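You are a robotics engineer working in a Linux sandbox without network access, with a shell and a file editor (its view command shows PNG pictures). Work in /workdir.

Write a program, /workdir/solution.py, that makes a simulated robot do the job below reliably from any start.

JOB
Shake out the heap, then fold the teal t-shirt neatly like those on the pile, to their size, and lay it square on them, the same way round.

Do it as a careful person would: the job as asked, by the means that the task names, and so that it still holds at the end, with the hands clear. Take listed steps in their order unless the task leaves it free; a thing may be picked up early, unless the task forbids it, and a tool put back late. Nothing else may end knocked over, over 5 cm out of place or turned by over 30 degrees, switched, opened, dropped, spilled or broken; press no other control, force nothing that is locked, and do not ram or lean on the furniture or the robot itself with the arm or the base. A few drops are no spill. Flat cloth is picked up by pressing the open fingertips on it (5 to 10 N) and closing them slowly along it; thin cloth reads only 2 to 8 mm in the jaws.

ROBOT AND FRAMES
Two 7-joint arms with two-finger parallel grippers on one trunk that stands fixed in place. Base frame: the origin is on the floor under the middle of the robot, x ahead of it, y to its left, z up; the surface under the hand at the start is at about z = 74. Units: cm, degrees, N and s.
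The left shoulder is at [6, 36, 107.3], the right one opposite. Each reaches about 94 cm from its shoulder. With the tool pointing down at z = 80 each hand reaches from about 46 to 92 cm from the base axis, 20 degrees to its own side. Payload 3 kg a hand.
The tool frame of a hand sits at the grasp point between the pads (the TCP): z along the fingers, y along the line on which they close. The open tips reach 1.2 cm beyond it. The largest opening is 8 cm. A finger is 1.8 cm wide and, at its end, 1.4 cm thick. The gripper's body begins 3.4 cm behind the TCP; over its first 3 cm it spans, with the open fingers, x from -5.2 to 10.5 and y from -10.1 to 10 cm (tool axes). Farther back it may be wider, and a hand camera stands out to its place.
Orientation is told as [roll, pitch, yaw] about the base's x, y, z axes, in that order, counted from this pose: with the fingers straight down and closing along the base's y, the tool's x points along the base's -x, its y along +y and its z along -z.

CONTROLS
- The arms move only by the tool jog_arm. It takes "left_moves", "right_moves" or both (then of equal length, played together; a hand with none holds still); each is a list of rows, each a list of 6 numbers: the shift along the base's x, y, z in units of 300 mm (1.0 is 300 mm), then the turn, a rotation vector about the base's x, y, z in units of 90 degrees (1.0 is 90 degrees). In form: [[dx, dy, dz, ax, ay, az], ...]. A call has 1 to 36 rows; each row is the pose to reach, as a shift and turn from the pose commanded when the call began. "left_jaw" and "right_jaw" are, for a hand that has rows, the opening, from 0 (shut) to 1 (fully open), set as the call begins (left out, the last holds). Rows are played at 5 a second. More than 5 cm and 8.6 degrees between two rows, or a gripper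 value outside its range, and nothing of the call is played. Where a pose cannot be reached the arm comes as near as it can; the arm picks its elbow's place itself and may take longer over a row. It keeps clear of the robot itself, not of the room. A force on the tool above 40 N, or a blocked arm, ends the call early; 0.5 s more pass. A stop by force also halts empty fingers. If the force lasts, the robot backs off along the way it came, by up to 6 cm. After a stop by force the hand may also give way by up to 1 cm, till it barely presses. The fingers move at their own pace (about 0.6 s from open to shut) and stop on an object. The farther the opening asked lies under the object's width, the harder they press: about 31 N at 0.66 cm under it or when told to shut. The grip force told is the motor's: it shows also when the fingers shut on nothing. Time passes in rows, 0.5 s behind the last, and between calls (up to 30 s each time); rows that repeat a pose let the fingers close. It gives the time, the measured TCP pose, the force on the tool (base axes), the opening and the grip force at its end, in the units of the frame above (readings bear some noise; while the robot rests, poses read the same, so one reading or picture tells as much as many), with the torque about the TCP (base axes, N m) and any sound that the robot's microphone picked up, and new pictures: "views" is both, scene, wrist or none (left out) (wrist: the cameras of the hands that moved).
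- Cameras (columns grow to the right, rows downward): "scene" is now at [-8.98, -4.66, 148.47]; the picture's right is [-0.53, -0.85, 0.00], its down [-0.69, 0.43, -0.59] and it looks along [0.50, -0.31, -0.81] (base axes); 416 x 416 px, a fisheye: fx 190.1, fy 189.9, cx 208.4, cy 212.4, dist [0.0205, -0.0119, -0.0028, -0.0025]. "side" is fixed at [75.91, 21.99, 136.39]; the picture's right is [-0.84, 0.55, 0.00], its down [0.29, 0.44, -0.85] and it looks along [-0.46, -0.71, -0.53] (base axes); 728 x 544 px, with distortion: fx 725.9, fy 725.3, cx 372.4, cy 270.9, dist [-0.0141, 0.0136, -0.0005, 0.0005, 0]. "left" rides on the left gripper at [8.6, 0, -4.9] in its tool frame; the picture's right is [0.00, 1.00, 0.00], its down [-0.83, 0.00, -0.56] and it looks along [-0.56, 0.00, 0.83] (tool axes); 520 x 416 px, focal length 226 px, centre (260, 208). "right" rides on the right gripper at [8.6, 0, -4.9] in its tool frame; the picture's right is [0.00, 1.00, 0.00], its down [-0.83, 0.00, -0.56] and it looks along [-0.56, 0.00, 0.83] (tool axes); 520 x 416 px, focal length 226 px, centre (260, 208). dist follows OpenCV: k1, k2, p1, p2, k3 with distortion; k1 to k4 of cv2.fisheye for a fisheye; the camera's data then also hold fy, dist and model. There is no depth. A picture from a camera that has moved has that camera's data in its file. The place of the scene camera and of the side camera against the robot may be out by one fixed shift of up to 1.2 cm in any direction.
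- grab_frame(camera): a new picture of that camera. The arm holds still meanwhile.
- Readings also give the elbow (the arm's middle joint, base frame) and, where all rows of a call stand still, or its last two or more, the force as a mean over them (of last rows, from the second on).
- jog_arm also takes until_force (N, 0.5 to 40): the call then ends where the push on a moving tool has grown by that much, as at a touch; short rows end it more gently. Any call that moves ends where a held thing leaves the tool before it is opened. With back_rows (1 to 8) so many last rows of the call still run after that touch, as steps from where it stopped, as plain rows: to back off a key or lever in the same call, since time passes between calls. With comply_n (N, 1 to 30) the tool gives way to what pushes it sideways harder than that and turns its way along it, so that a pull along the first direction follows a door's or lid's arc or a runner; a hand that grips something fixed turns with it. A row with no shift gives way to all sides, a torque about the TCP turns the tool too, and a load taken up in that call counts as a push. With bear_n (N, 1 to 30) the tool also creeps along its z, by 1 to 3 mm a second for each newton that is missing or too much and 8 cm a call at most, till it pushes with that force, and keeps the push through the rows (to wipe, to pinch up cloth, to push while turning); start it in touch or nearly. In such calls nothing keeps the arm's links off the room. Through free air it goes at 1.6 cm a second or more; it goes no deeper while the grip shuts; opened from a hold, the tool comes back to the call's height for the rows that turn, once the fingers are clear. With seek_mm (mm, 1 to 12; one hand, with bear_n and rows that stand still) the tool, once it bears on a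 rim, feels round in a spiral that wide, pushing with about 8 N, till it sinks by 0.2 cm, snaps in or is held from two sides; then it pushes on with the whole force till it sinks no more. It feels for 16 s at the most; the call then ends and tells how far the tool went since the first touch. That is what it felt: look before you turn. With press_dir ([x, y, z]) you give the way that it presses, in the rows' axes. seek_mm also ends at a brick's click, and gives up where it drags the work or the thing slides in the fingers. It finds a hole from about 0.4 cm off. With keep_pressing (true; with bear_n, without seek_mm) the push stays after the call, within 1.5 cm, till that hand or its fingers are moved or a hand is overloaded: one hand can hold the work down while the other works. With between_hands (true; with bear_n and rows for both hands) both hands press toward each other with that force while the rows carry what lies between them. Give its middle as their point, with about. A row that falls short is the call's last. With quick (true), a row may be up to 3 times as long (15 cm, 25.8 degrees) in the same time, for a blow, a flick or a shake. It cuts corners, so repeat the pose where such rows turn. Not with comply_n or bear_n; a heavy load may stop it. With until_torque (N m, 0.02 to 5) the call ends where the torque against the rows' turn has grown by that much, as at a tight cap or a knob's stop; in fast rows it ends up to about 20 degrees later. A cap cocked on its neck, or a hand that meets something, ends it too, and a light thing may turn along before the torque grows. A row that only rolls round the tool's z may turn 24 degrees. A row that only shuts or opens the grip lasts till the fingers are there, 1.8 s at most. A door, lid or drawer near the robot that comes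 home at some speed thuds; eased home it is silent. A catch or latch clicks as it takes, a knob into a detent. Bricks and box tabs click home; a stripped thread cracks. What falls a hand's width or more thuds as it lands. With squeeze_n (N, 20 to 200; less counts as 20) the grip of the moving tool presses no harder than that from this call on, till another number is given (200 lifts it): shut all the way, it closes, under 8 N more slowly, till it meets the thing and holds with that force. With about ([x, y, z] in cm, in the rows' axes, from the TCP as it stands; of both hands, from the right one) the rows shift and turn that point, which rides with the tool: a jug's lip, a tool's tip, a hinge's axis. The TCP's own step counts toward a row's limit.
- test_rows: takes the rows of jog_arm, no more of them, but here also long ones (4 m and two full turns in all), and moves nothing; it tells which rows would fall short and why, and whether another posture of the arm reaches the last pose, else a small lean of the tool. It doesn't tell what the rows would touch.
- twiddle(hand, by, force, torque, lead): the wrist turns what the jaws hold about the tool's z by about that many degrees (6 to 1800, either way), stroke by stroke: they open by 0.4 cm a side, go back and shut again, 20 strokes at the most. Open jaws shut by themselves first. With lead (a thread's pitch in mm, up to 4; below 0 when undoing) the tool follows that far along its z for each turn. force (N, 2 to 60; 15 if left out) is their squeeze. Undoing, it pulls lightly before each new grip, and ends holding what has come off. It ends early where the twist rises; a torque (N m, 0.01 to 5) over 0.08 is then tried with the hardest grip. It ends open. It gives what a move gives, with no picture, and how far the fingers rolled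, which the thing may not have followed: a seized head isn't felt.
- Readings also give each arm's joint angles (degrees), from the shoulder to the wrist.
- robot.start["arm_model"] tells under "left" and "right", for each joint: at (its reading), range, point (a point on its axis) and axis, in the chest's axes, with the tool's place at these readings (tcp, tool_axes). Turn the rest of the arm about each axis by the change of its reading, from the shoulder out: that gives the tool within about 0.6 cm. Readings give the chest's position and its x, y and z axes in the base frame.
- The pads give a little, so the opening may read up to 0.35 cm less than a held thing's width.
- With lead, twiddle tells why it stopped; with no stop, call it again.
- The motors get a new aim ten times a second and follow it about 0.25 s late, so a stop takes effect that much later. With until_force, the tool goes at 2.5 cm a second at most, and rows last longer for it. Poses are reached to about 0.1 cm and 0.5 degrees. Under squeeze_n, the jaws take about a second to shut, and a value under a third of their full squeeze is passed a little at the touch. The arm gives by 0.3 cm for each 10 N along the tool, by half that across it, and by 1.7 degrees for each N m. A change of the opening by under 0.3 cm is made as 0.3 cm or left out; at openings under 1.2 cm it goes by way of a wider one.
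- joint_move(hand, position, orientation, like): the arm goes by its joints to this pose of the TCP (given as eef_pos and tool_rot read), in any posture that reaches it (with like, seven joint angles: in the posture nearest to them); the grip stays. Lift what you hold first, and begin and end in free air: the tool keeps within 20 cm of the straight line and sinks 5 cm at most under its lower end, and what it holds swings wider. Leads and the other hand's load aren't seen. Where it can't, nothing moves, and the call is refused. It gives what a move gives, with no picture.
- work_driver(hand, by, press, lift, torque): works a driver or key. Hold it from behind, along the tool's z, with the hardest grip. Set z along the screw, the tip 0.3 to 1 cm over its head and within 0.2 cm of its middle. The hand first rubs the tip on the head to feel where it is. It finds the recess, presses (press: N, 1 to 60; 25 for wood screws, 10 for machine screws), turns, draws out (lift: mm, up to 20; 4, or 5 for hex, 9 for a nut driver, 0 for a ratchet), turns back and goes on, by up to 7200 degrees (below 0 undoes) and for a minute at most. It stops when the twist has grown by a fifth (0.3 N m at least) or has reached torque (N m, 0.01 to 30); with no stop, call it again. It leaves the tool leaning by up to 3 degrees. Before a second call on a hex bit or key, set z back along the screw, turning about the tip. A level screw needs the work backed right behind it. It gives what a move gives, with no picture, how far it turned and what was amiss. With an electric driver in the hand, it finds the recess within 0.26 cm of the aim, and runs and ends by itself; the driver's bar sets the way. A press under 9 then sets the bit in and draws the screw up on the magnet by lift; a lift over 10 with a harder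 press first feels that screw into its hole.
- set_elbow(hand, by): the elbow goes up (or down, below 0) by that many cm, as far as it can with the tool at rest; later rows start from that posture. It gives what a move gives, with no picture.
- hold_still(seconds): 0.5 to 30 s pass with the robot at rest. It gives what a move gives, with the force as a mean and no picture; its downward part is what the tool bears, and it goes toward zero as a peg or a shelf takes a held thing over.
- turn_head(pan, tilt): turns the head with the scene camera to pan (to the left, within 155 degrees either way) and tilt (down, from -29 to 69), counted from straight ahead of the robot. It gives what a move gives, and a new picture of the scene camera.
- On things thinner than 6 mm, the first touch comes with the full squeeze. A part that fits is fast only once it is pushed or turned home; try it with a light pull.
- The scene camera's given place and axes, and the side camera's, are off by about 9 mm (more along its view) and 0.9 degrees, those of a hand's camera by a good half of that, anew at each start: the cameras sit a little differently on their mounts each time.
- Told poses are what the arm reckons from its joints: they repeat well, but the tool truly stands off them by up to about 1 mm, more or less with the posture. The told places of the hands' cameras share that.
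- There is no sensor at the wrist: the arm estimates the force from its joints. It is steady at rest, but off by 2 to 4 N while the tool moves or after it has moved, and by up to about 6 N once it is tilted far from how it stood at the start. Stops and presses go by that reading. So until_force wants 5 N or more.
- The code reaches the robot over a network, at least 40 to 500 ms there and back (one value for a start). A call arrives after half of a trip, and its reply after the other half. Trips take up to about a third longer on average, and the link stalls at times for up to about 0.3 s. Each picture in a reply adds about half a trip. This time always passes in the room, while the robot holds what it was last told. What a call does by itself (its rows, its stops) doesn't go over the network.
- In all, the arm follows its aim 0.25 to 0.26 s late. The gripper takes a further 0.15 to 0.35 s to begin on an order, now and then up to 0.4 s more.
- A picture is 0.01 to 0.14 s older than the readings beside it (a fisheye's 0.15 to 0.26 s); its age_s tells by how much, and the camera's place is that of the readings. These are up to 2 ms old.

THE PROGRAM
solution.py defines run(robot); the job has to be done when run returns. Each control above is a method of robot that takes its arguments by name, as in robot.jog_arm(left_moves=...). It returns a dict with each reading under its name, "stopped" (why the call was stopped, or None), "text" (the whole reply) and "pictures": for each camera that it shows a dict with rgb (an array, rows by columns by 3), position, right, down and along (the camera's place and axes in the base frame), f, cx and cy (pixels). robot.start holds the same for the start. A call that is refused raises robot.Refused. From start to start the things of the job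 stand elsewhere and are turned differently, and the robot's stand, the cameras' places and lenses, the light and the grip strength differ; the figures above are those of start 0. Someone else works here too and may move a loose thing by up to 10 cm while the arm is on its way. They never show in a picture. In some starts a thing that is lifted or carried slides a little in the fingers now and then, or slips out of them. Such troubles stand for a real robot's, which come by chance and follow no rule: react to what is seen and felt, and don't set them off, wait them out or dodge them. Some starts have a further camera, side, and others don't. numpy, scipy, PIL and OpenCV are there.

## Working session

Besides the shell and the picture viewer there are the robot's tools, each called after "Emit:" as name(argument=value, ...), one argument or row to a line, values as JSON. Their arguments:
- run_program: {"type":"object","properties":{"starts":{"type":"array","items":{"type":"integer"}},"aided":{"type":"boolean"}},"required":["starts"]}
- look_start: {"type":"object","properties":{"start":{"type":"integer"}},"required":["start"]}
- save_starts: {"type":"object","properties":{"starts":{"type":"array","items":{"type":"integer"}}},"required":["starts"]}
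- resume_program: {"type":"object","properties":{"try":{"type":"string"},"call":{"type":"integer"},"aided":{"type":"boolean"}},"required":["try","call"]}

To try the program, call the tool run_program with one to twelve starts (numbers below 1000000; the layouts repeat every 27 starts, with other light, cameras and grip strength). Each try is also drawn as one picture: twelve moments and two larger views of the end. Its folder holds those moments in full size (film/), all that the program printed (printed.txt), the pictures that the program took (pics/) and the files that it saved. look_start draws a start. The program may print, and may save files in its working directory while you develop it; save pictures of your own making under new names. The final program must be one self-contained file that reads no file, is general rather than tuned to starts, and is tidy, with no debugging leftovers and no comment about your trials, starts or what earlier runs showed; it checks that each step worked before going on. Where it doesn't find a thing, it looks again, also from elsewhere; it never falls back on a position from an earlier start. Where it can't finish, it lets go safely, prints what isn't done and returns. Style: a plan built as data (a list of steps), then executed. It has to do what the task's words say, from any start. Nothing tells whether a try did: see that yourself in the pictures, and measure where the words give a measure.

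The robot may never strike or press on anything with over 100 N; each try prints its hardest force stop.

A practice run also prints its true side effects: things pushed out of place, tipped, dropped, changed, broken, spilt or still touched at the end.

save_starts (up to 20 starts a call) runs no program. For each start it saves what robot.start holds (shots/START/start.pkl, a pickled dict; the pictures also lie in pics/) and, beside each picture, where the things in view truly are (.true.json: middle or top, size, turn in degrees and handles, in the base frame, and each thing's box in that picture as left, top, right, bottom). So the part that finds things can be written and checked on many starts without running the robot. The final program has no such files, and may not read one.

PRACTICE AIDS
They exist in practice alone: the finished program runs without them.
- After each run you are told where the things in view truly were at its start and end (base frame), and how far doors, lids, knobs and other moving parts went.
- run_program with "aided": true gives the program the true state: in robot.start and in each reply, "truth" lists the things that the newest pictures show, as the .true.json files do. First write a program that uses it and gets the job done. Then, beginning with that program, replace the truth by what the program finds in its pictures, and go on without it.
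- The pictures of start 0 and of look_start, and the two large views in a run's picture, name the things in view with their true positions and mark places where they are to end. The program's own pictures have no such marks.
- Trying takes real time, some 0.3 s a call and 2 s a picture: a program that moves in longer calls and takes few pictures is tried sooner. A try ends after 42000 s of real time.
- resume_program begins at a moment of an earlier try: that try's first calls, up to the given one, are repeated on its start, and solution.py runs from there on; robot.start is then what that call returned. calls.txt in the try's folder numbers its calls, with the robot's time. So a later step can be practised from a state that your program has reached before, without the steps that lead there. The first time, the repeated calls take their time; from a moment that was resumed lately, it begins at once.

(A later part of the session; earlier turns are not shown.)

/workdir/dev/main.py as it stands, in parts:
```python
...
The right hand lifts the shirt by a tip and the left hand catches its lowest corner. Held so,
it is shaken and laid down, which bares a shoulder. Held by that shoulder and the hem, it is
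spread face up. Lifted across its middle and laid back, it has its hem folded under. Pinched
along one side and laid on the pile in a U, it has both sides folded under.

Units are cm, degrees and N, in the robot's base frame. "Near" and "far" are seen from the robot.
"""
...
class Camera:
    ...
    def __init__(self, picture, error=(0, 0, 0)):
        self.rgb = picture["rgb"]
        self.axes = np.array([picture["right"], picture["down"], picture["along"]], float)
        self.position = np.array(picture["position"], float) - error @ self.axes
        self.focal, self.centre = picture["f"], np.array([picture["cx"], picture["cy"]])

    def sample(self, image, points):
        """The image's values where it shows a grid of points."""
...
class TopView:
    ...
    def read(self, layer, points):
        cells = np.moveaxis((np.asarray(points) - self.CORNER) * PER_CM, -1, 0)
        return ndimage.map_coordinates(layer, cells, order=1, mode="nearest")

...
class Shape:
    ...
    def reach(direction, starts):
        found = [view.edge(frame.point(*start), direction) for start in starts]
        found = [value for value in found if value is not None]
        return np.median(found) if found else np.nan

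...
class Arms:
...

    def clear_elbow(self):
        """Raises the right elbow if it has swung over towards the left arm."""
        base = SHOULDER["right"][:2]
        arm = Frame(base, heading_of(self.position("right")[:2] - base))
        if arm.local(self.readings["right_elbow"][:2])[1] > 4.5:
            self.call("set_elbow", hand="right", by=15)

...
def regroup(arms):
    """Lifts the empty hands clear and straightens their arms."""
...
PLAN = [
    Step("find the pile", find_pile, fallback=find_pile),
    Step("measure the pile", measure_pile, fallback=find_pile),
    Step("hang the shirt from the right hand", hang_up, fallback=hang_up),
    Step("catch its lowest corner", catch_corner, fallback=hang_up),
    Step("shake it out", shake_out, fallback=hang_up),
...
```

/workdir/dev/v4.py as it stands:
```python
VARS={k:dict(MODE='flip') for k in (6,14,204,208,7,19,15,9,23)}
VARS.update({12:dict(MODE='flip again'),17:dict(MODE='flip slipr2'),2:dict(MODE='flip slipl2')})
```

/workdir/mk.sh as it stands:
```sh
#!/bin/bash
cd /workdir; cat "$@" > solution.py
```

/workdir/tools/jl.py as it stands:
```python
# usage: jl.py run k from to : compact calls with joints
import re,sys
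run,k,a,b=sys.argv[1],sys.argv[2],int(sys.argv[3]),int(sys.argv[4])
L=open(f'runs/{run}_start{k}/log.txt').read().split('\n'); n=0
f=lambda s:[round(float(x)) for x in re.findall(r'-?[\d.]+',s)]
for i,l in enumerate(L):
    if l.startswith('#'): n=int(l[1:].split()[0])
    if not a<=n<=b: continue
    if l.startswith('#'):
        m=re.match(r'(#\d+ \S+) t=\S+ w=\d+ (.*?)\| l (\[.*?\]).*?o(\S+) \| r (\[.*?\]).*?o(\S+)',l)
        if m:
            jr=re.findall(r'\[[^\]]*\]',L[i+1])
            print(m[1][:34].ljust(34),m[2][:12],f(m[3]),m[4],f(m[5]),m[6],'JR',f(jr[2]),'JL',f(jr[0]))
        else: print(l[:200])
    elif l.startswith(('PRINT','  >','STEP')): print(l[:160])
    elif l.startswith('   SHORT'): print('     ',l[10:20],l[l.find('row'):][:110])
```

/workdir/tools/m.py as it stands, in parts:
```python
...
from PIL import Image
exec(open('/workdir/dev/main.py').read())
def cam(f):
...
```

Emit:
run_program(
  starts=[6,14,204,208,7,19,15,9,23,12,17,2],
  aided=true,
)

```text
start 6: the program ran to its end; ended at 166 s after 61 calls; force stops 0; side effects: none; picture: runs/035_start6/film.png
truly, at the start (base frame, cm): teal t-shirt middle [58.0, -39.7, 78.4], its own corners (two of the hem, then the upper outer ends) [[48.6, -40.5, 74.4], [59.1, -37.9, 74.2], [50.0, -52.3, 75.2], [51.1, -33.8, 74.1]], the middle of its top edge [68.9, -42.9, 74.5], 12% lying open; folded teal t-shirt middle [52.6, -7.5, 76.9], turned -88.0 degrees; folded teal t-shirt middle [54.3, -6.9, 74.9], turned -91.0 degrees
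truly, at the end (base frame, cm): teal t-shirt middle [58.0, -39.7, 78.4], its own corners (two of the hem, then the upper outer ends) [[48.6, -40.5, 74.4], [59.1, -37.9, 74.2], [50.0, -52.3, 75.2], [51.1, -33.8, 74.1]], the middle of its top edge [68.9, -42.9, 74.5], 12% lying open; folded teal t-shirt middle [52.6, -7.5, 76.9], turned -88.0 degrees; folded teal t-shirt middle [54.3, -6.9, 74.9], turned -91.0 degrees; purple patch plug middle [56.5, 31.4, 74.6], turned 90.0 degrees; purple patch lead middle [69.3, 33.5, 74.2]; purple patch plug middle [56.5, 35.6, 74.6], turned 90.0 degrees; green patch plug middle [56.5, 39.8, 74.6], turned 90.0 degrees
The shirt lies folded on the pile.

start 14: the program ran to its end; ended at 167 s after 61 calls; force stops 0; side effects: none; picture: runs/035_start14/film.png
truly, at the start (base frame, cm): teal t-shirt middle [58.0, -39.7, 78.4], its own corners (two of the hem, then the upper outer ends) [[48.6, -40.5, 74.4], [59.1, -37.9, 74.2], [50.0, -52.3, 75.2], [51.1, -33.8, 74.1]], the middle of its top edge [68.9, -42.9, 74.5], 12% lying open; folded teal t-shirt middle [54.0, -10.8, 76.9], turned -95.0 degrees; folded teal t-shirt middle [55.7, -11.1, 74.9], turned -98.0 degrees
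truly, at the end (base frame, cm): teal t-shirt middle [58.0, -39.7, 78.4], its own corners (two of the hem, then the upper outer ends) [[48.6, -40.5, 74.4], [59.1, -37.9, 74.2], [50.0, -52.3, 75.2], [51.1, -33.8, 74.1]], the middle of its top edge [68.9, -42.9, 74.5], 12% lying open; folded teal t-shirt middle [54.0, -10.8, 76.9], turned -95.0 degrees; folded teal t-shirt middle [55.7, -11.1, 74.9], turned -98.0 degrees; purple patch plug middle [56.5, 31.4, 74.6], turned 90.0 degrees; purple patch lead middle [69.3, 33.5, 74.2]; purple patch plug middle [56.5, 35.6, 74.6], turned 90.0 degrees; green patch plug middle [56.5, 39.8, 74.6], turned 90.0 degrees
The shirt lies folded on the pile.

start 204: the program ran to its end; ended at 169 s after 61 calls; force stops 0; side effects: none; picture: runs/035_start204/film.png
truly, at the start (base frame, cm): teal t-shirt middle [58.0, -39.7, 78.4], its own corners (two of the hem, then the upper outer ends) [[48.6, -40.5, 74.4], [59.1, -37.9, 74.2], [50.0, -52.3, 75.2], [51.1, -33.8, 74.1]], the middle of its top edge [68.9, -42.9, 74.5], 12% lying open; folded teal t-shirt middle [49.7, -12.7, 76.9], turned -86.0 degrees; folded teal t-shirt middle [51.2, -11.8, 74.9], turned -88.0 degrees
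truly, at the end (base frame, cm): teal t-shirt middle [58.0, -39.7, 78.4], its own corners (two of the hem, then the upper outer ends) [[48.6, -40.5, 74.4], [59.1, -37.9, 74.2], [50.0, -52.3, 75.2], [51.1, -33.8, 74.1]], the middle of its top edge [68.9, -42.9, 74.5], 12% lying open; folded teal t-shirt middle [49.7, -12.7, 76.9], turned -86.0 degrees; folded teal t-shirt middle [51.2, -11.8, 74.9], turned -88.0 degrees; purple patch plug middle [56.5, 31.4, 74.6], turned 90.0 degrees; purple patch lead middle [69.3, 33.5, 74.2]; purple patch plug middle [56.5, 35.6, 74.6], turned 90.0 degrees; green patch plug middle [56.5, 39.8, 74.6], turned 90.0 degrees
The shirt lies folded on the pile.

start 208: the program ran to its end; ended at 169 s after 61 calls; force stops 0; side effects: none; picture: runs/035_start208/film.png
truly, at the start (base frame, cm): teal t-shirt middle [58.0, -39.7, 78.4], its own corners (two of the hem, then the upper outer ends) [[48.6, -40.5, 74.4], [59.1, -37.9, 74.2], [50.0, -52.3, 75.2], [51.1, -33.8, 74.1]], the middle of its top edge [68.9, -42.9, 74.5], 12% lying open; folded teal t-shirt middle [43.1, -13.4, 76.9], turned -85.0 degrees; folded teal t-shirt middle [44.6, -12.4, 74.9], turned -87.0 degrees
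truly, at the end (base frame, cm): teal t-shirt middle [58.0, -39.7, 78.4], its own corners (two of the hem, then the upper outer ends) [[48.6, -40.5, 74.4], [59.1, -37.9, 74.2], [50.0, -52.3, 75.2], [51.1, -33.8, 74.1]], the middle of its top edge [68.9, -42.9, 74.5], 12% lying open; folded teal t-shirt middle [43.1, -13.4, 76.9], turned -85.0 degrees; folded teal t-shirt middle [44.6, -12.4, 74.9], turned -87.0 degrees; purple patch plug middle [56.5, 31.4, 74.6], turned 90.0 degrees; purple patch plug middle [56.5, 35.6, 74.6], turned 90.0 degrees; purple patch lead middle [69.3, 33.5, 74.2]; green patch plug middle [56.5, 39.8, 74.6], turned 90.0 degrees
The shirt lies folded on the pile.

start 7: the program ran to its end; ended at 166 s after 61 calls; force stops 0; side effects: none; picture: runs/035_start7/film.png
truly, at the start (base frame, cm): teal t-shirt middle [58.0, -39.7, 78.4], its own corners (two of the hem, then the upper outer ends) [[48.6, -40.5, 74.4], [59.1, -37.9, 74.2], [50.0, -52.3, 75.2], [51.1, -33.8, 74.1]], the middle of its top edge [68.9, -42.9, 74.5], 12% lying open; folded teal t-shirt middle [55.7, -12.6, 76.9], turned -82.0 degrees; folded teal t-shirt middle [57.1, -11.2, 74.9], turned -85.0 degrees
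truly, at the end (base frame, cm): teal t-shirt middle [58.0, -39.7, 78.4], its own corners (two of the hem, then the upper outer ends) [[48.6, -40.5, 74.4], [59.1, -37.9, 74.2], [50.0, -52.3, 75.2], [51.1, -33.8, 74.1]], the middle of its top edge [68.9, -42.9, 74.5], 12% lying open; folded teal t-shirt middle [55.7, -12.6, 76.9], turned -82.0 degrees; folded teal t-shirt middle [57.1, -11.2, 74.9], turned -85.0 degrees; purple patch plug middle [56.5, 31.4, 74.6], turned 90.0 degrees; purple patch lead middle [69.3, 33.5, 74.2]; purple patch plug middle [56.5, 35.6, 74.6], turned 90.0 degrees; green patch plug middle [56.5, 39.8, 74.6], turned 90.0 degrees
The shirt lies folded on the pile.

start 19: the program ran to its end; ended at 171 s after 61 calls; force stops 0; side effects: none; picture: runs/035_start19/film.png
truly, at the start (base frame, cm): teal t-shirt middle [58.0, -39.7, 78.4], its own corners (two of the hem, then the upper outer ends) [[48.6, -40.5, 74.4], [59.1, -37.9, 74.2], [50.0, -52.3, 75.2], [51.1, -33.8, 74.1]], the middle of its top edge [68.9, -42.9, 74.5], 12% lying open; folded teal t-shirt middle [43.1, -13.4, 76.9], turned -85.0 degrees; folded teal t-shirt middle [44.6, -12.4, 74.9], turned -87.0 degrees
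truly, at the end (base frame, cm): teal t-shirt middle [58.0, -39.7, 78.4], its own corners (two of the hem, then the upper outer ends) [[48.6, -40.5, 74.4], [59.1, -37.9, 74.2], [50.0, -52.3, 75.2], [51.1, -33.8, 74.1]], the middle of its top edge [68.9, -42.9, 74.5], 12% lying open; folded teal t-shirt middle [43.1, -13.4, 76.9], turned -85.0 degrees; folded teal t-shirt middle [44.6, -12.4, 74.9], turned -87.0 degrees; purple patch plug middle [56.5, 31.4, 74.6], turned 90.0 degrees; purple patch plug middle [56.5, 35.6, 74.6], turned 90.0 degrees; purple patch lead middle [69.3, 33.5, 74.2]; green patch plug middle [56.5, 39.8, 74.6], turned 90.0 degrees
The shirt lies folded on the pile.

start 15: the program ran to its end; ended at 174 s after 61 calls; force stops 0; side effects: none; picture: runs/035_start15/film.png
truly, at the start (base frame, cm): teal t-shirt middle [58.0, -39.7, 78.4], its own corners (two of the hem, then the upper outer ends) [[48.6, -40.5, 74.4], [59.1, -37.9, 74.2], [50.0, -52.3, 75.2], [51.1, -33.8, 74.1]], the middle of its top edge [68.9, -42.9, 74.5], 12% lying open; folded teal t-shirt middle [49.7, -12.7, 76.9], turned -86.0 degrees; folded teal t-shirt middle [51.2, -11.8, 74.9], turned -88.0 degrees
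truly, at the end (base frame, cm): teal t-shirt middle [58.0, -39.7, 78.4], its own corners (two of the hem, then the upper outer ends) [[48.6, -40.5, 74.4], [59.1, -37.9, 74.2], [50.0, -52.3, 75.2], [51.1, -33.8, 74.1]], the middle of its top edge [68.9, -42.9, 74.5], 12% lying open; folded teal t-shirt middle [49.7, -12.7, 76.9], turned -86.0 degrees; folded teal t-shirt middle [51.2, -11.8, 74.9], turned -88.0 degrees; purple patch plug middle [56.5, 31.4, 74.6], turned 90.0 degrees; purple patch lead middle [69.3, 33.5, 74.2]; purple patch plug middle [56.5, 35.6, 74.6], turned 90.0 degrees; green patch plug middle [56.5, 39.8, 74.6], turned 90.0 degrees
The shirt lies folded on the pile.

start 9: the program ran to its end; ended at 172 s after 61 calls; force stops 0; side effects: none; picture: runs/035_start9/film.png
truly, at the start (base frame, cm): teal t-shirt middle [58.0, -39.7, 78.4], its own corners (two of the hem, then the upper outer ends) [[48.6, -40.5, 74.4], [59.1, -37.9, 74.2], [50.0, -52.3, 75.2], [51.1, -33.8, 74.1]], the middle of its top edge [68.9, -42.9, 74.5], 12% lying open; folded teal t-shirt middle [45.4, -12.9, 76.9], turned -89.0 degrees; folded teal t-shirt middle [47.1, -12.3, 74.9], turned -91.0 degrees
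truly, at the end (base frame, cm): teal t-shirt middle [58.0, -39.7, 78.4], its own corners (two of the hem, then the upper outer ends) [[48.6, -40.5, 74.4], [59.1, -37.9, 74.2], [50.0, -52.3, 75.2], [51.1, -33.8, 74.1]], the middle of its top edge [68.9, -42.9, 74.5], 12% lying open; folded teal t-shirt middle [45.4, -12.9, 76.9], turned -89.0 degrees; folded teal t-shirt middle [47.1, -12.3, 74.9], turned -91.0 degrees; purple patch plug middle [56.5, 31.4, 74.6], turned 90.0 degrees; purple patch plug middle [56.5, 35.6, 74.6], turned 90.0 degrees; purple patch lead middle [69.3, 33.5, 74.2]; green patch plug middle [56.5, 39.8, 74.6], turned 90.0 degrees
The shirt lies folded on the pile.

start 23: the program ran to its end; ended at 177 s after 61 calls; force stops 0; side effects: none; picture: runs/035_start23/film.png
truly, at the start (base frame, cm): teal t-shirt middle [58.0, -39.7, 78.4], its own corners (two of the hem, then the upper outer ends) [[48.6, -40.5, 74.4], [59.1, -37.9, 74.2], [50.0, -52.3, 75.2], [51.1, -33.8, 74.1]], the middle of its top edge [68.9, -42.9, 74.5], 12% lying open; folded teal t-shirt middle [57.3, -11.9, 76.9], turned -84.0 degrees; folded teal t-shirt middle [58.8, -10.7, 74.9], turned -87.0 degrees
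truly, at the end (base frame, cm): teal t-shirt middle [58.0, -39.7, 78.4], its own corners (two of the hem, then the upper outer ends) [[48.6, -40.5, 74.4], [59.1, -37.9, 74.2], [50.0, -52.3, 75.2], [51.1, -33.8, 74.1]], the middle of its top edge [68.9, -42.9, 74.5], 12% lying open; folded teal t-shirt middle [57.3, -11.9, 76.9], turned -84.0 degrees; folded teal t-shirt middle [58.8, -10.7, 74.9], turned -87.0 degrees; purple patch plug middle [56.5, 31.4, 74.6], turned 90.0 degrees; purple patch lead middle [69.3, 33.5, 74.2]; purple patch plug middle [56.5, 35.6, 74.6], turned 90.0 degrees; green patch plug middle [56.5, 39.8, 74.6], turned 90.0 degrees
The shirt lies folded on the pile.

start 12: the program ran to its end; ended at 295 s after 109 calls; force stops 0; side effects: none; picture: runs/035_start12/film.png
truly, at the start (base frame, cm): teal t-shirt middle [58.0, -39.7, 78.4], its own corners (two of the hem, then the upper outer ends) [[48.6, -40.5, 74.4], [59.1, -37.9, 74.2], [50.0, -52.3, 75.2], [51.1, -33.8, 74.1]], the middle of its top edge [68.9, -42.9, 74.5], 12% lying open; folded teal t-shirt middle [52.9, -11.3, 76.9], turned -87.0 degrees; folded teal t-shirt middle [54.5, -10.6, 74.9], turned -90.0 degrees
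truly, at the end (base frame, cm): teal t-shirt middle [58.0, -39.7, 78.4], its own corners (two of the hem, then the upper outer ends) [[48.6, -40.5, 74.4], [59.1, -37.9, 74.2], [50.0, -52.3, 75.2], [51.1, -33.8, 74.1]], the middle of its top edge [68.9, -42.9, 74.5], 12% lying open; folded teal t-shirt middle [52.9, -11.3, 76.9], turned -87.0 degrees; folded teal t-shirt middle [54.5, -10.6, 74.9], turned -90.0 degrees; purple patch plug middle [56.5, 31.4, 74.6], turned 90.0 degrees; purple patch lead middle [69.3, 33.5, 74.2]; purple patch plug middle [56.5, 35.6, 74.6], turned 90.0 degrees; green patch plug middle [56.5, 39.8, 74.6], turned 90.0 degrees
Trying to check that it lies neatly: ghost.
The shirt lies folded on the pile.

start 17: the program ran to its end; ended at 231 s after 80 calls; force stops 0; side effects: none; picture: runs/035_start17/film.png
truly, at the start (base frame, cm): teal t-shirt middle [58.0, -39.7, 78.4], its own corners (two of the hem, then the upper outer ends) [[48.6, -40.5, 74.4], [59.1, -37.9, 74.2], [50.0, -52.3, 75.2], [51.1, -33.8, 74.1]], the middle of its top edge [68.9, -42.9, 74.5], 12% lying open; folded teal t-shirt middle [57.9, -9.8, 76.9], turned -99.0 degrees; folded teal t-shirt middle [59.5, -9.8, 74.9], turned -101.0 degrees
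truly, at the end (base frame, cm): teal t-shirt middle [58.0, -39.7, 78.4], its own corners (two of the hem, then the upper outer ends) [[48.6, -40.5, 74.4], [59.1, -37.9, 74.2], [50.0, -52.3, 75.2], [51.1, -33.8, 74.1]], the middle of its top edge [68.9, -42.9, 74.5], 12% lying open; folded teal t-shirt middle [57.9, -9.8, 76.9], turned -99.0 degrees; folded teal t-shirt middle [59.5, -9.8, 74.9], turned -101.0 degrees; purple patch lead middle [69.3, 33.5, 74.2]; purple patch plug middle [56.5, 31.4, 74.6], turned 90.0 degrees; purple patch plug middle [56.5, 35.6, 74.6], turned 90.0 degrees; green patch plug middle [56.5, 39.8, 74.6], turned 90.0 degrees
Trying to turn it face up: ghost slip.
The shirt lies folded on the pile.

start 2: the program ran to its end; ended at 208 s after 76 calls; force stops 0; side effects: none; picture: runs/035_start2/film.png
truly, at the start (base frame, cm): teal t-shirt middle [58.0, -39.7, 78.4], its own corners (two of the hem, then the upper outer ends) [[48.6, -40.5, 74.4], [59.1, -37.9, 74.2], [50.0, -52.3, 75.2], [51.1, -33.8, 74.1]], the middle of its top edge [68.9, -42.9, 74.5], 12% lying open; folded teal t-shirt middle [47.5, -12.5, 76.9], turned -89.0 degrees; folded teal t-shirt middle [49.2, -12.0, 74.9], turned -92.0 degrees
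truly, at the end (base frame, cm): teal t-shirt middle [58.0, -39.7, 78.4], its own corners (two of the hem, then the upper outer ends) [[48.6, -40.5, 74.4], [59.1, -37.9, 74.2], [50.0, -52.3, 75.2], [51.1, -33.8, 74.1]], the middle of its top edge [68.9, -42.9, 74.5], 12% lying open; folded teal t-shirt middle [47.5, -12.5, 76.9], turned -89.0 degrees; folded teal t-shirt middle [49.2, -12.0, 74.9], turned -92.0 degrees; purple patch plug middle [56.5, 31.4, 74.6], turned 90.0 degrees; purple patch plug middle [56.5, 35.6, 74.6], turned 90.0 degrees; purple patch lead middle [69.3, 33.5, 74.2]; green patch plug middle [56.5, 39.8, 74.6], turned 90.0 degrees
Trying to turn it face up: ghost slip.
The shirt lies folded on the pile.
```

```bash
cd /workdir; for d in runs/035_start*; do echo -n "$d: "; grep -c SHORT $d/log.txt | tr '\n' ' '; grep -E "REFUSED|PRINT The . arm|keeps" $d/log.txt | head -2; echo; done; grep -h -B2 SHORT runs/035_start*/log.txt | grep -v "  J " | cut -c1-150 | head -30; python tools/jl.py 035 6 21 42; for k in 14 204 208 7 19 15 9 23; do python tools/jl.py 035 $k 28 42 | grep -E "lay_sideways<turn_face_up|fold_across  " | sed -n 2p; done
```

```text
runs/035_start12: 0 
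runs/035_start14: 0 
runs/035_start15: 0 
runs/035_start17: 0 
runs/035_start19: 0 
runs/035_start2: 4 
runs/035_start204: 0 
runs/035_start208: 0 
runs/035_start23: 0 
runs/035_start6: 0 
runs/035_start7: 0 
runs/035_start9: 0 
#54 fold_across t=150.6 w=6  | l [37.81, -45.97, 103.45] F[-0.7, 2.2, -2.6] o8.0 | r [74.36, -49.85, 104.83] F[1.2, -0.6, -1.4] o8.0
   SHORT ['left hand out of reach, approached as far as the arm can: row 8 (row 8: the arm would meet the other arm; short by 1.7 cm and 2.0 degrees)'
#55 fold_across t=151.5 w=3  | l [37.76, -46.13, 103.88] F[0.0, 2.5, -2.5] o8.0 | r [74.36, -50.36, 106.22] F[-0.5, -1.3, -1.0] o8.0
   SHORT ['left hand out of reach, approached as far as the arm can: row 1 (row 1: the arm would meet the other arm; short by 2.6 cm and 4.0 degrees)'
#56 fold_across t=152.3 w=2  | l [37.74, -46.14, 104.0] F[-0.4, 2.3, -2.7] o8.0 | r [74.31, -50.5, 106.42] F[0.6, -1.3, -0.5] o8.0
   SHORT ['left hand out of reach, approached as far as the arm can: row 1 (row 1: the arm would meet the other arm; short by 2.5 cm and 3.0 degrees)'
#57 fold_across t=153.2 w=1  | l [37.68, -46.3, 104.2] F[-0.3, 2.4, -3.0] o8.0 | r [74.34, -50.41, 106.24] F[0.0, -1.6, -0.1] o8.0
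   SHORT ['left hand out of reach, approached as far as the arm can: row 1 (row 1: the arm would meet the other arm; short by 2.3 cm and 3.0 degrees)'
#21 pinch<spread                     [36, -18, 92] 8.01 [56, -57, 93] 8.01 JR [-15, 11, -8, 127, 2, 42, 12] JL [38, 23, 29, 134, 29, -16, -35]
#22 lay_sideways<spread              [36, -6, 134] 8.01 [20, -56, 129] 8.01 JR [-31, -68, -12, 140, -10, 87, 46] JL [71, -17, -11, 102, -10, 75, -34]
#23 tauten<tauten                    [36, -6, 134] 8.01 [19, -61, 129] 8.01 JR [-32, -65, -18, 138, -14, 84, 41] JL [71, -17, -11, 102, -10, 75, -34]
  > tauten 57.4
#24 lay_sideways<spread              [76, -4, 82] 8.01 [73, -61, 92] 8.01 JR [-18, 30, -4, 110, -20, 15, 83] JL [39, 56, -11, 79, 34, 20, -89]
#25 look_down<lay_sideways           [40, 24, 116] 8.01 [51, -53, 124] 8.01 JR [-39, -4, 20, 96, -3, 102, -20] JL [62, -34, -36, 130, -11, 92, 34]
  > locate_chest ['([ 56.  -68.4],-95.0)', False]
STEP turn_face_up
#26 unwind<_unw:joint_move           [40, 24, 116] 8.01 [51, -53, 124] 8.01 JR [-39, -4, 20, 96, -3, 102, -20] JL [35, -28, -15, 130, -1, 90, 22]
#27 unwind<_unw:joint_move           [40, 24, 116] 8.01 [48, -68, 122] 8.01 JR [-44, 3, 11, 92, -9, 98, -34] JL [35, -27, -15, 130, -1, 91, 23]
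#28 pinch<turn_face_up               [42, -8, 82] 8.01 [39, -59, 89] 8.01 JR [-46, -5, 11, 156, 2, 28, 71] JL [53, 26, -2, 124, 3, 30, -46]
#29 pinch<turn_face_up               [42, -8, 82] 8.01 [39, -59, 89] 8.01 JR [-46, -5, 11, 156, 2, 28, 71] JL [54, 26, -2, 124, 2, 30, -45]
#30 pinch<turn_face_up               [42, -8, 82] 8.01 [39, -59, 89] 8.01 JR [-45, -5, 11, 156, 2, 29, 70] JL [54, 26, -2, 124, 2, 30, -45]
#31 pinch<turn_face_up               [42, -8, 82] 8.01 [39, -59, 89] 8.01 JR [-45, -5, 11, 156, 2, 29, 70] JL [54, 26, -2, 124, 2, 30, -45]
#32 pinch<turn_face_up               [42, -8, 82] 8.01 [39, -59, 89] 8.01 JR [-45, -5, 11, 156, 2, 29, 70] JL [54, 26, -2, 124, 2, 30, -45]
#33 lay_sideways<turn_face_up        [36, -6, 135] 8.01 [20, -56, 129] 8.01 JR [-53, -65, -4, 140, 3, 86, 30] JL [58, -17, 0, 102, -6, 75, -37]
#34 tauten<tauten                    [36, -6, 135] 8.01 [19, -61, 129] 8.01 JR [-53, -60, -8, 139, 0, 83, 26] JL [58, -17, 0, 102, -6, 75, -37]
  > tauten 57.3
#35 lay_sideways<turn_face_up        [76, -4, 82] 8.01 [72, -61, 92] 8.01 JR [-40, 32, 19, 107, -47, 20, 101] JL [32, 55, -2, 80, 19, 18, -80]
#36 look_down<lay_sideways           [40, 24, 116] 8.01 [51, -53, 124] 8.01 JR [-78, -7, 56, 96, 0, 102, -23] JL [50, -30, -27, 130, -6, 91, 28]
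  > locate_chest ['([ 56.  -68.4],-95.0)', True]
#37 unwind<_unw:joint_move           [40, 24, 116] 8.01 [51, -53, 124] 8.01 JR [-78, -7, 56, 96, 0, 102, -23] JL [35, -28, -14, 130, -1, 90, 23]
#38 unwind<_unw:joint_move           [40, 24, 116] 8.01 [48, -68, 122] 8.01 JR [-32, 3, -2, 92, -8, 98, -34] JL [35, -28, -14, 130, -1, 90, 23]
STEP fold_across
#39 pinch<fold_across                [40, -30, 93] 8.01 [75, -34, 93] 8.01 JR [-6, 29, 9, 104, -9, 36, 13] JL [63, 39, 2, 84, -15, 52, 68]
#40 pinch<fold_across                [40, -30, 93] 8.01 [75, -34, 93] 8.01 JR [-6, 29, 9, 104, -9, 36, 13] JL [63, 39, 2, 84, -15, 52, 68]
#41 pinch<fold_across                [40, -30, 93] 8.01 [75, -34, 93] 8.01 JR [-6, 29, 9, 104, -9, 36, 13] JL [63, 39, 2, 84, -15, 52, 68]
#42 fold_across                      [38, -42, 106] 8.01 [75, -45, 106] 8.01 JR [-32, 23, 23, 95, 21, 55, -15] JL [56, 40, 14, 79, -3, 21, 66]
#35 lay_sideways<turn_face_up        [76, -5, 82] 8.01 [72, -62, 90] 8.01 JR [-28, 32, 5, 108, -33, 15, 91] JL [24, 56, 8, 79, -3, 18, -66]
#35 lay_sideways<turn_face_up        [76, -8, 82] 8.01 [72, -65, 86] 8.01 JR [-23, 39, -2, 105, -22, 9, 82] JL [33, 59, 0, 74, 10, 20, -71]
#35 lay_sideways<turn_face_up        [75, -11, 82] 8.0 [72, -68, 82] 8.0 JR [-17, 45, -9, 103, 1, 5, 62] JL [27, 62, 10, 68, -11, 23, -56]
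#35 lay_sideways<turn_face_up        [76, -9, 82] 8.0 [72, -66, 84] 8.0 JR [-23, 41, -4, 104, -19, 8, 79] JL [26, 60, 10, 72, -9, 21, -58]
#35 lay_sideways<turn_face_up        [75, -11, 82] 8.0 [72, -67, 82] 8.0 JR [-21, 44, -6, 102, -13, 6, 73] JL [26, 62, 10, 69, -10, 22, -58]
#35 lay_sideways<turn_face_up        [75, -10, 82] 8.01 [72, -67, 83] 8.01 JR [-22, 42, -4, 104, -16, 7, 76] JL [26, 61, 10, 71, -10, 21, -58]
#35 lay_sideways<turn_face_up        [76, -9, 82] 8.01 [72, -66, 85] 8.01 JR [-23, 41, -3, 105, -19, 8, 79] JL [26, 60, 10, 73, -9, 20, -59]
#35 lay_sideways<turn_face_up        [76, -8, 82] 8.0 [72, -65, 86] 8.0 JR [-24, 39, -2, 105, -24, 9, 83] JL [25, 59, 9, 74, -7, 20, -61]
```

```bash
cd /workdir; python tools/jl.py 035 2 33 54 | cut -c1-170; for d in runs/03[134]_start*; do r=${d:5:3}; k=${d##*start}; python tools/jl.py $r $k 1 200 | grep -E "look_down<shake_out|clear_elbow<shake" | sed 's/.*JR/JR/; s/JL.*//' | cut -d, -f1,3 | tr '\n' ' '; echo $d; done
```

```text
#33 lay_sideways<turn_face_up        [35, -10, 134] 8.0 [20, -60, 129] 8.0 JR [-45, -61, -10, 138, -3, 83, 33] JL [69, -11, -8, 97, -9, 76, -33]
#34 tauten<tauten                    [35, -10, 134] 8.0 [18, -65, 129] 8.0 JR [-45, -56, -16, 136, -6, 80, 29] JL [69, -11, -8, 97, -9, 76, -33]
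PRINT Trying to turn it face up: ghost slip.
#35 unwind<_unw:joint_move           [40, 24, 116] 8.0 [18, -65, 129] 8.0 JR [-45, -56, -16, 136, -6, 80, 29] JL [41, -28, -20, 130, -3, 91, 25]
STEP hang_up
#36 hang_up                          [54, 4, 110] 8.0 [42, -28, 166] 8.0 JR [58, -35, -38, 83, 44, 78, -52] JL [53, 4, -19, 110, 1, 66, -27]
  > locate_print ([ 47.8 -12.4],-0.0)
  > relocate_pile Pile([ 47.5  -12.19],-0.0,27.43,35.65)
STEP catch_corner
#37 catch_corner                     [62, -10, 100] 8.0 [42, -28, 166] 8.0 JR [58, -35, -38, 83, 44, 78, -52] JL [26, 54, -2, 55, 55, 99, -119]
#38 catch_corner                     [51, -3, 100] 8.0 [42, -28, 166] 8.0 JR [58, -35, -38, 83, 44, 78, -52] JL [30, 14, -3, 120, 72, 66, -128]
  > locate_lowest_tip [ 39. -24.  90.]
#39 catch_corner                     [38, -25, 94] 8.0 [42, -28, 166] 8.0 JR [58, -35, -38, 83, 44, 79, -52] JL [39, 36, 11, 106, 101, 68, -144]
#40 catch_corner                     [38, -25, 94] 8.0 [42, -28, 166] 8.0 JR [58, -35, -38, 83, 44, 79, -52] JL [39, 36, 11, 107, 101, 68, -144]
STEP shake_out
#41 shake_out                        [66, -18, 126] 8.0 [66, -90, 126] 8.0 JR [104, -37, -129, 65, -18, 51, -15] JL [40, 30, -2, 63, 22, 52, -34]
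#42 shake_out                        [36, -18, 92] 8.0 [36, -90, 92] 8.0 JR [52, -40, -118, 131, -10, 4, -50] JL [32, 25, 38, 131, 46, -18, -52]
#43 look_down<shake_out              [36, -18, 92] 8.0 [48, -66, 122] 8.0 JR [18, 1, -51, 94, -7, 98, -34] JL [32, 25, 38, 131, 46, -18, -52]
  > locate_collar ([ 48. -75.],-49.0)
STEP spread
#44 pinch<spread                     [36, -18, 92] 8.0 [56, -57, 93] 8.0 JR [22, 15, -45, 127, 16, 43, 3] JL [32, 25, 38, 131, 46, -18, -52]
#45 pinch<spread                     [36, -18, 92] 8.0 [56, -57, 93] 8.0 JR [22, 15, -45, 127, 16, 43, 3] JL [32, 25, 38, 131, 46, -18, -52]
#46 pinch<spread                     [36, -18, 92] 8.0 [56, -57, 93] 8.0 JR [22, 16, -45, 127, 16, 43, 3] JL [32, 25, 38, 131, 46, -18, -52]
#47 lay_sideways<spread              [35, -10, 134] 8.0 [20, -60, 129] 8.0 JR [-8, -71, -23, 136, -27, 92, 59] JL [84, -12, -20, 97, -13, 76, -31]
#48 tauten<tauten                    [35, -10, 134] 8.0 [18, -65, 129] 8.0 JR [-8, -70, -29, 133, -31, 91, 55] JL [84, -12, -20, 96, -12, 76, -31]
  > tauten 57.4
#49 lay_sideways<spread              [76, -8, 82] 8.0 [72, -65, 86] 8.0 JR [6, 43, -28, 104, 40, 13, 37] JL [44, 60, -15, 73, 34, 23, -84]
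#50 look_down<lay_sideways           [40, 24, 116] 8.0 [51, -57, 124] 8.0 JR [12, -2, -34, 93, -7, 102, -22] JL [65, -35, -38, 130, -12, 92, 36]
  > locate_chest ['([ 55.7 -72.3],-95.0)', True]
STEP turn_face_up
STEP fold_across
#51 pinch<fold_across                [39, -34, 93] 8.0 [75, -38, 93] 8.0 JR [21, 30, -25, 104, 19, 37, -9] JL [84, 48, -24, 74, 8, 53, 52]
#52 pinch<fold_across                [39, -34, 93] 8.0 [75, -38, 93] 8.0 JR [21, 30, -25, 104, 19, 37, -9] JL [84, 48, -24, 74, 8, 53, 52]
#53 pinch<fold_across                [39, -34, 93] 8.0 [75, -38, 93] 8.0 JR [21, 30, -25, 104, 19, 37, -9] JL [84, 48, -24, 74, 8, 53, 52]
#54 fold_across                      [38, -46, 103] 8.0 [74, -50, 105] 8.0 JR [-4, 25, -16, 92, 37, 62, -28] JL [76, 51, -12, 60, 22, 33, 55]
      'left hand row 8 (row 8: the arm would meet the other arm; short by 1.7 cm and 2.0 degrees)']
JR [-23, -9 runs/031_start1
JR [-27, -5 runs/031_start13
JR [-39, 7 runs/031_start15
JR [-34, 2 JR [-28, 7 runs/031_start17
JR [-41, 9 runs/031_start18
JR [-24, -8 runs/031_start19
JR [-42, 10 runs/031_start2
JR [-42, 10 runs/031_start21
JR [-34, 2 runs/031_start23
JR [-37, 4 runs/031_start4
JR [-40, 8 runs/031_start7
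JR [-34, 2 runs/031_start9
JR [-32, 0 runs/033_start10
JR [-38, 6 runs/033_start15
JR [-32, 0 JR [-26, 5 JR [-22, -10 JR [-17, -5 JR [-18, -15 JR [-13, -10 JR [44, -103 JR [53, -92 runs/033_start17
JR [-27, -5 JR [-28, -5 JR [-28, -4 runs/033_start19
JR [-43, 10 JR [-26, -7 runs/033_start20
JR [-47, 15 JR [-56, 24 JR [-42, 10 JR [-35, 14 JR [-26, -7 JR [-20, -2 runs/033_start208
JR [-42, 10 runs/033_start213
JR [-41, 8 runs/033_start23
JR [-34, 2 JR [-43, 10 runs/033_start24
JR [-46, 14 runs/033_start5
JR [-43, 11 runs/033_start7
JR [-59, 27 JR [-49, 17 runs/033_start9
JR [-20, -13 JR [-25, -8 JR [-31, -1 JR [-22, -10 JR [-38, 6 runs/034_start11
JR [-47, 15 JR [-28, -5 runs/034_start12
JR [-61, 29 JR [-50, 18 JR [-151, 107 JR [-152, 108 JR [-151, 107 JR [-151, 108 JR [-152, 108 JR [-151, 108 JR [-21, -11 JR [-16, -6 runs/034_start14
JR [-44, 12 JR [-36, 4 JR [-44, 12 JR [-24, -9 runs/034_start16
JR [-50, 17 JR [-34, 2 JR [-28, 6 JR [-52, 20 JR [-164, 103 JR [-164, 103 JR [-164, 104 JR [-164, 104 JR [-164, 104 JR [-164, 104 runs/034_start204
JR [-16, -17 JR [-68, 36 JR [-52, 20 JR [-44, 24 runs/034_start208
JR [-38, 6 JR [-32, 0 JR [-26, 5 JR [-51, 19 runs/034_start212
JR [-29, -3 JR [43, -103 JR [51, -90 JR [-58, 26 JR [-16, -16 JR [-12, -12 runs/034_start22
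JR [-39, 7 JR [-51, 19 runs/034_start25
JR [-54, 22 JR [-31, -1 JR [-26, 4 JR [-148, 103 JR [-148, 103 JR [-148, 103 JR [-148, 104 JR [-148, 104 JR [-149, 104 JR [-44, 12 runs/034_start6
JR [-39, 7 JR [-30, -2 JR [-24, 2 JR [-48, 16 runs/034_start7
JR [-43, 11 JR [-36, 15 JR [-48, 16 JR [-52, 20 JR [-44, 24 runs/034_start8
```

```bash
cd /workdir; for d in runs/03[13]_start* runs/034_start{7,212,16}; do r=${d:5:3}; k=${d##*start}; echo -n "$r/$k: "; python tools/jl.py $r $k 1 60 | grep -B1 "'left hand\|'right han" | grep -v "^--" | sed -E 's/^(#[0-9]+ [a-z_<:]+).*/\1/; s/.*\(row [0-9]+: (.*); short by ([0-9.]+) cm.*/(\1 \2)/' | tr '\n' ' ' | cut -c1-260; echo; done
```

```text
031/1: 
031/13: 
031/15: 
031/17: 
031/18: 
031/19: 
031/2: 
031/21: 
031/23: 
031/4: 
031/7: 
031/9: 
033/10: 
033/15: 
033/17: 
033/19: 
033/20: 
033/208: 
033/213: 
033/23: 
033/24: 
033/5: 
033/7: #37 look_down<lay_on_pile (the arm is stretched 2.2) #38 look_down<lay_on_pile (the arm is stretched 2.0) 

033/9: 
034/7: #39 pinch<fold_across (the arm would meet the other arm 3.7) #52 look_down<release (the arm is stretched 1.6) #53 look_down<release (the arm is stretched 0.9) 

034/212: 
034/16: 
```

```bash
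cd /workdir; python - <<'E'
s=open('dev/main.py').read()
def rep(a,b,n=1):
    global s
    assert s.count(a)==n,(a,s.count(a)); s=s.replace(a,b)
rep('''    def clear_elbow(self):''','''    def twisted(self, hand):
        """Whether the upper arm has rolled so far that the hand will lose its reach."""
        return abs(self.readings[hand + "_joint angles"][2]) > 40

    def clear_elbow(self):''')
rep('''["right"]
    arms.clear_elbow()
''','''["right"]
    if arms.twisted("right"):
        regroup(arms)
    arms.clear_elbow()
''')
rep('''it is shaken and laid down, which bares a shoulder. Held by that shoulder and the hem, it is
spread face up. Lifted across its middle and laid back, it has its hem folded under. Pinched
along one side and laid on the pile in a U, it has both sides folded under.
''','''it is shaken and laid down, which bares a shoulder. Held by that shoulder and the hem, it is
spread flat, and turned over if need be. Lifted across its middle and laid back, it has its hem
folded under. Pinched along one side and laid on the pile in a U, it has both sides folded under.
Each step of PLAN checks its result, and names the step to go back to if it did not work out.
''')
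open('dev/main.py','w').write(s)
E
cp dev/main.py dev/main_036.py; ./mk.sh dev/main.py dev/keys.py dev/wrap.py dev/ghost2.py dev/v4.py; python tools/fake2.py 7; python -m pyflakes dev/main.py 2>&1 | head; awk 'length>120' dev/main.py; diff dev/main_034.py dev/main.py | grep '^>' | head -120
```

```text
The shirt lies folded on the pile.
python3.13: No module named pyflakes
> spread flat, and turned over if need be. Lifted across its middle and laid back, it has its hem
> folded under. Pinched along one side and laid on the pile in a U, it has both sides folded under.
> Each step of PLAN checks its result, and names the step to go back to if it did not work out.
> from contextlib import suppress
> NEAREST = 29.5                  # to its shoulder that a hand stands upright on the table
> CATCHES = [(3.8, 1.5), (2.3, 1.5), (2.3, 3.5), (4.6, 0)]    # above and beyond a hanging tip, go by go
>         return ink @ chest / ink.sum() if ink.mean() > 0.03 else None
>         out = root - SHOULDER["right"][:2]
>         tips.append(Frame(root + max(NEAREST - np.linalg.norm(out), 0) * unit(out), heading_of(tip - root)))
>     heading = collar.heading if middle is None else heading_of(collar.origin - middle)
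>     collar = Frame(collar.origin, np.clip(heading, planned.heading - 5, planned.heading + 5))
>     def twisted(self, hand):
>         """Whether the upper arm has rolled so far that the hand will lose its reach."""
>         return abs(self.readings[hand + "_joint angles"][2]) > 40
> 
>         return {hand: (poses[hand][0] + [0, 0, FINGERTIP + height], poses[hand][1]) for hand in hands}
>     Motion(arms, *hands).through(above(9)).through(above(1.1 + unsure), speed=4, ramp=2).wait(1).play(jaw=1)
>         for hand in hands if unsure else []:
>             Motion(arms, hand).through(above(1.1), speed=0.4, ramp=1).play(until_force=8)
>         Motion(arms, *hands).wait(8).play(bear_n=force)
>         retreat.through(above(2.5 + unsure), above(1.1 + unsure), speed=3, ramp=1).play()
> def regroup(arms):
>     """Lifts the empty hands clear and straightens their arms."""
>     for hand, place in (("left", LEFT_PARKED[0]), ("right", [48, -68, 122])):
>         if not arms.holds(hand):
>             if arms.position(hand)[2] < 100:
>                 with suppress(Setback):
>                     Motion(arms, hand).wait(2).rise(14).play(jaw=1)
>             arms.unwind(hand, place, LOOK_TILT)
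> 
> 
> def lay_sideways(job):
>     The hands begin at a hem corner (left) and a shoulder (right). This turns over a shirt that
>     was taken by its near side.
>     span = BODY_LENGTH + SHOULDER_HOLD[0] - 6.4
>     camera = look_down(arms, let_go(arms, back=6), left=LEFT_PARKED[0], right=at(line.point(22, -6), 124))["right"]
>     job.collar, job.face_up = find_chest(arms, camera, Frame(line.point(pile.length + 1, 0), line.heading))
>         self.near_pile = self.face_up = False
>             above, beyond = CATCHES[misses % len(CATCHES)]
>             goal, forward = tip + [0, 0, above], at(along(azimuth), 0)
>             reach.to(speed=4.5, ramp=2, left=(goal + beyond * forward, None)).play()
>     if arms.twisted("right"):
>         regroup(arms)
>     """Takes the shirt by the bared shoulder as well, and lays it out flat."""
>     pinch(job.arms, {"right": shoulder}, job.collar.point(-30, 10))
>     lay_sideways(job)
> 
> 
> def turn_face_up(job):
>     """Turns the spread shirt over by its near side, unless its print already shows."""
>     arms, collar = job.arms, job.collar
>     if job.face_up:
>         return
>     hem = collar.point(7.8 - BODY_LENGTH, 4 - HALF_BODY)
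>     shoulder = collar.point(SHOULDER_HOLD[0], -SHOULDER_HOLD[1])
>     poses = {"left": (at(hem, TABLE), grip(collar.heading)), "right": (at(shoulder, TABLE), grip(collar.heading - 12))}
>     regroup(arms)
>     pinch(arms, poses, collar.point(-BODY_LENGTH / 2, 0), unsure=5.5)
>     lay_sideways(job)
>     if not job.face_up:
>         raise Setback("the print does not show")
>     regroup(arms)
>     Step("spread it flat", spread, fallback=hang_up),
>     Step("turn it face up", turn_face_up, fallback=hang_up),
>                 regroup(job.arms)
```

```bash
cd /workdir; ./mk.sh dev/main.py; python -c "import ast;ast.parse(open('solution.py').read())"; grep -c -E "truth|open\(|KEYS" solution.py
```

```text
0
```

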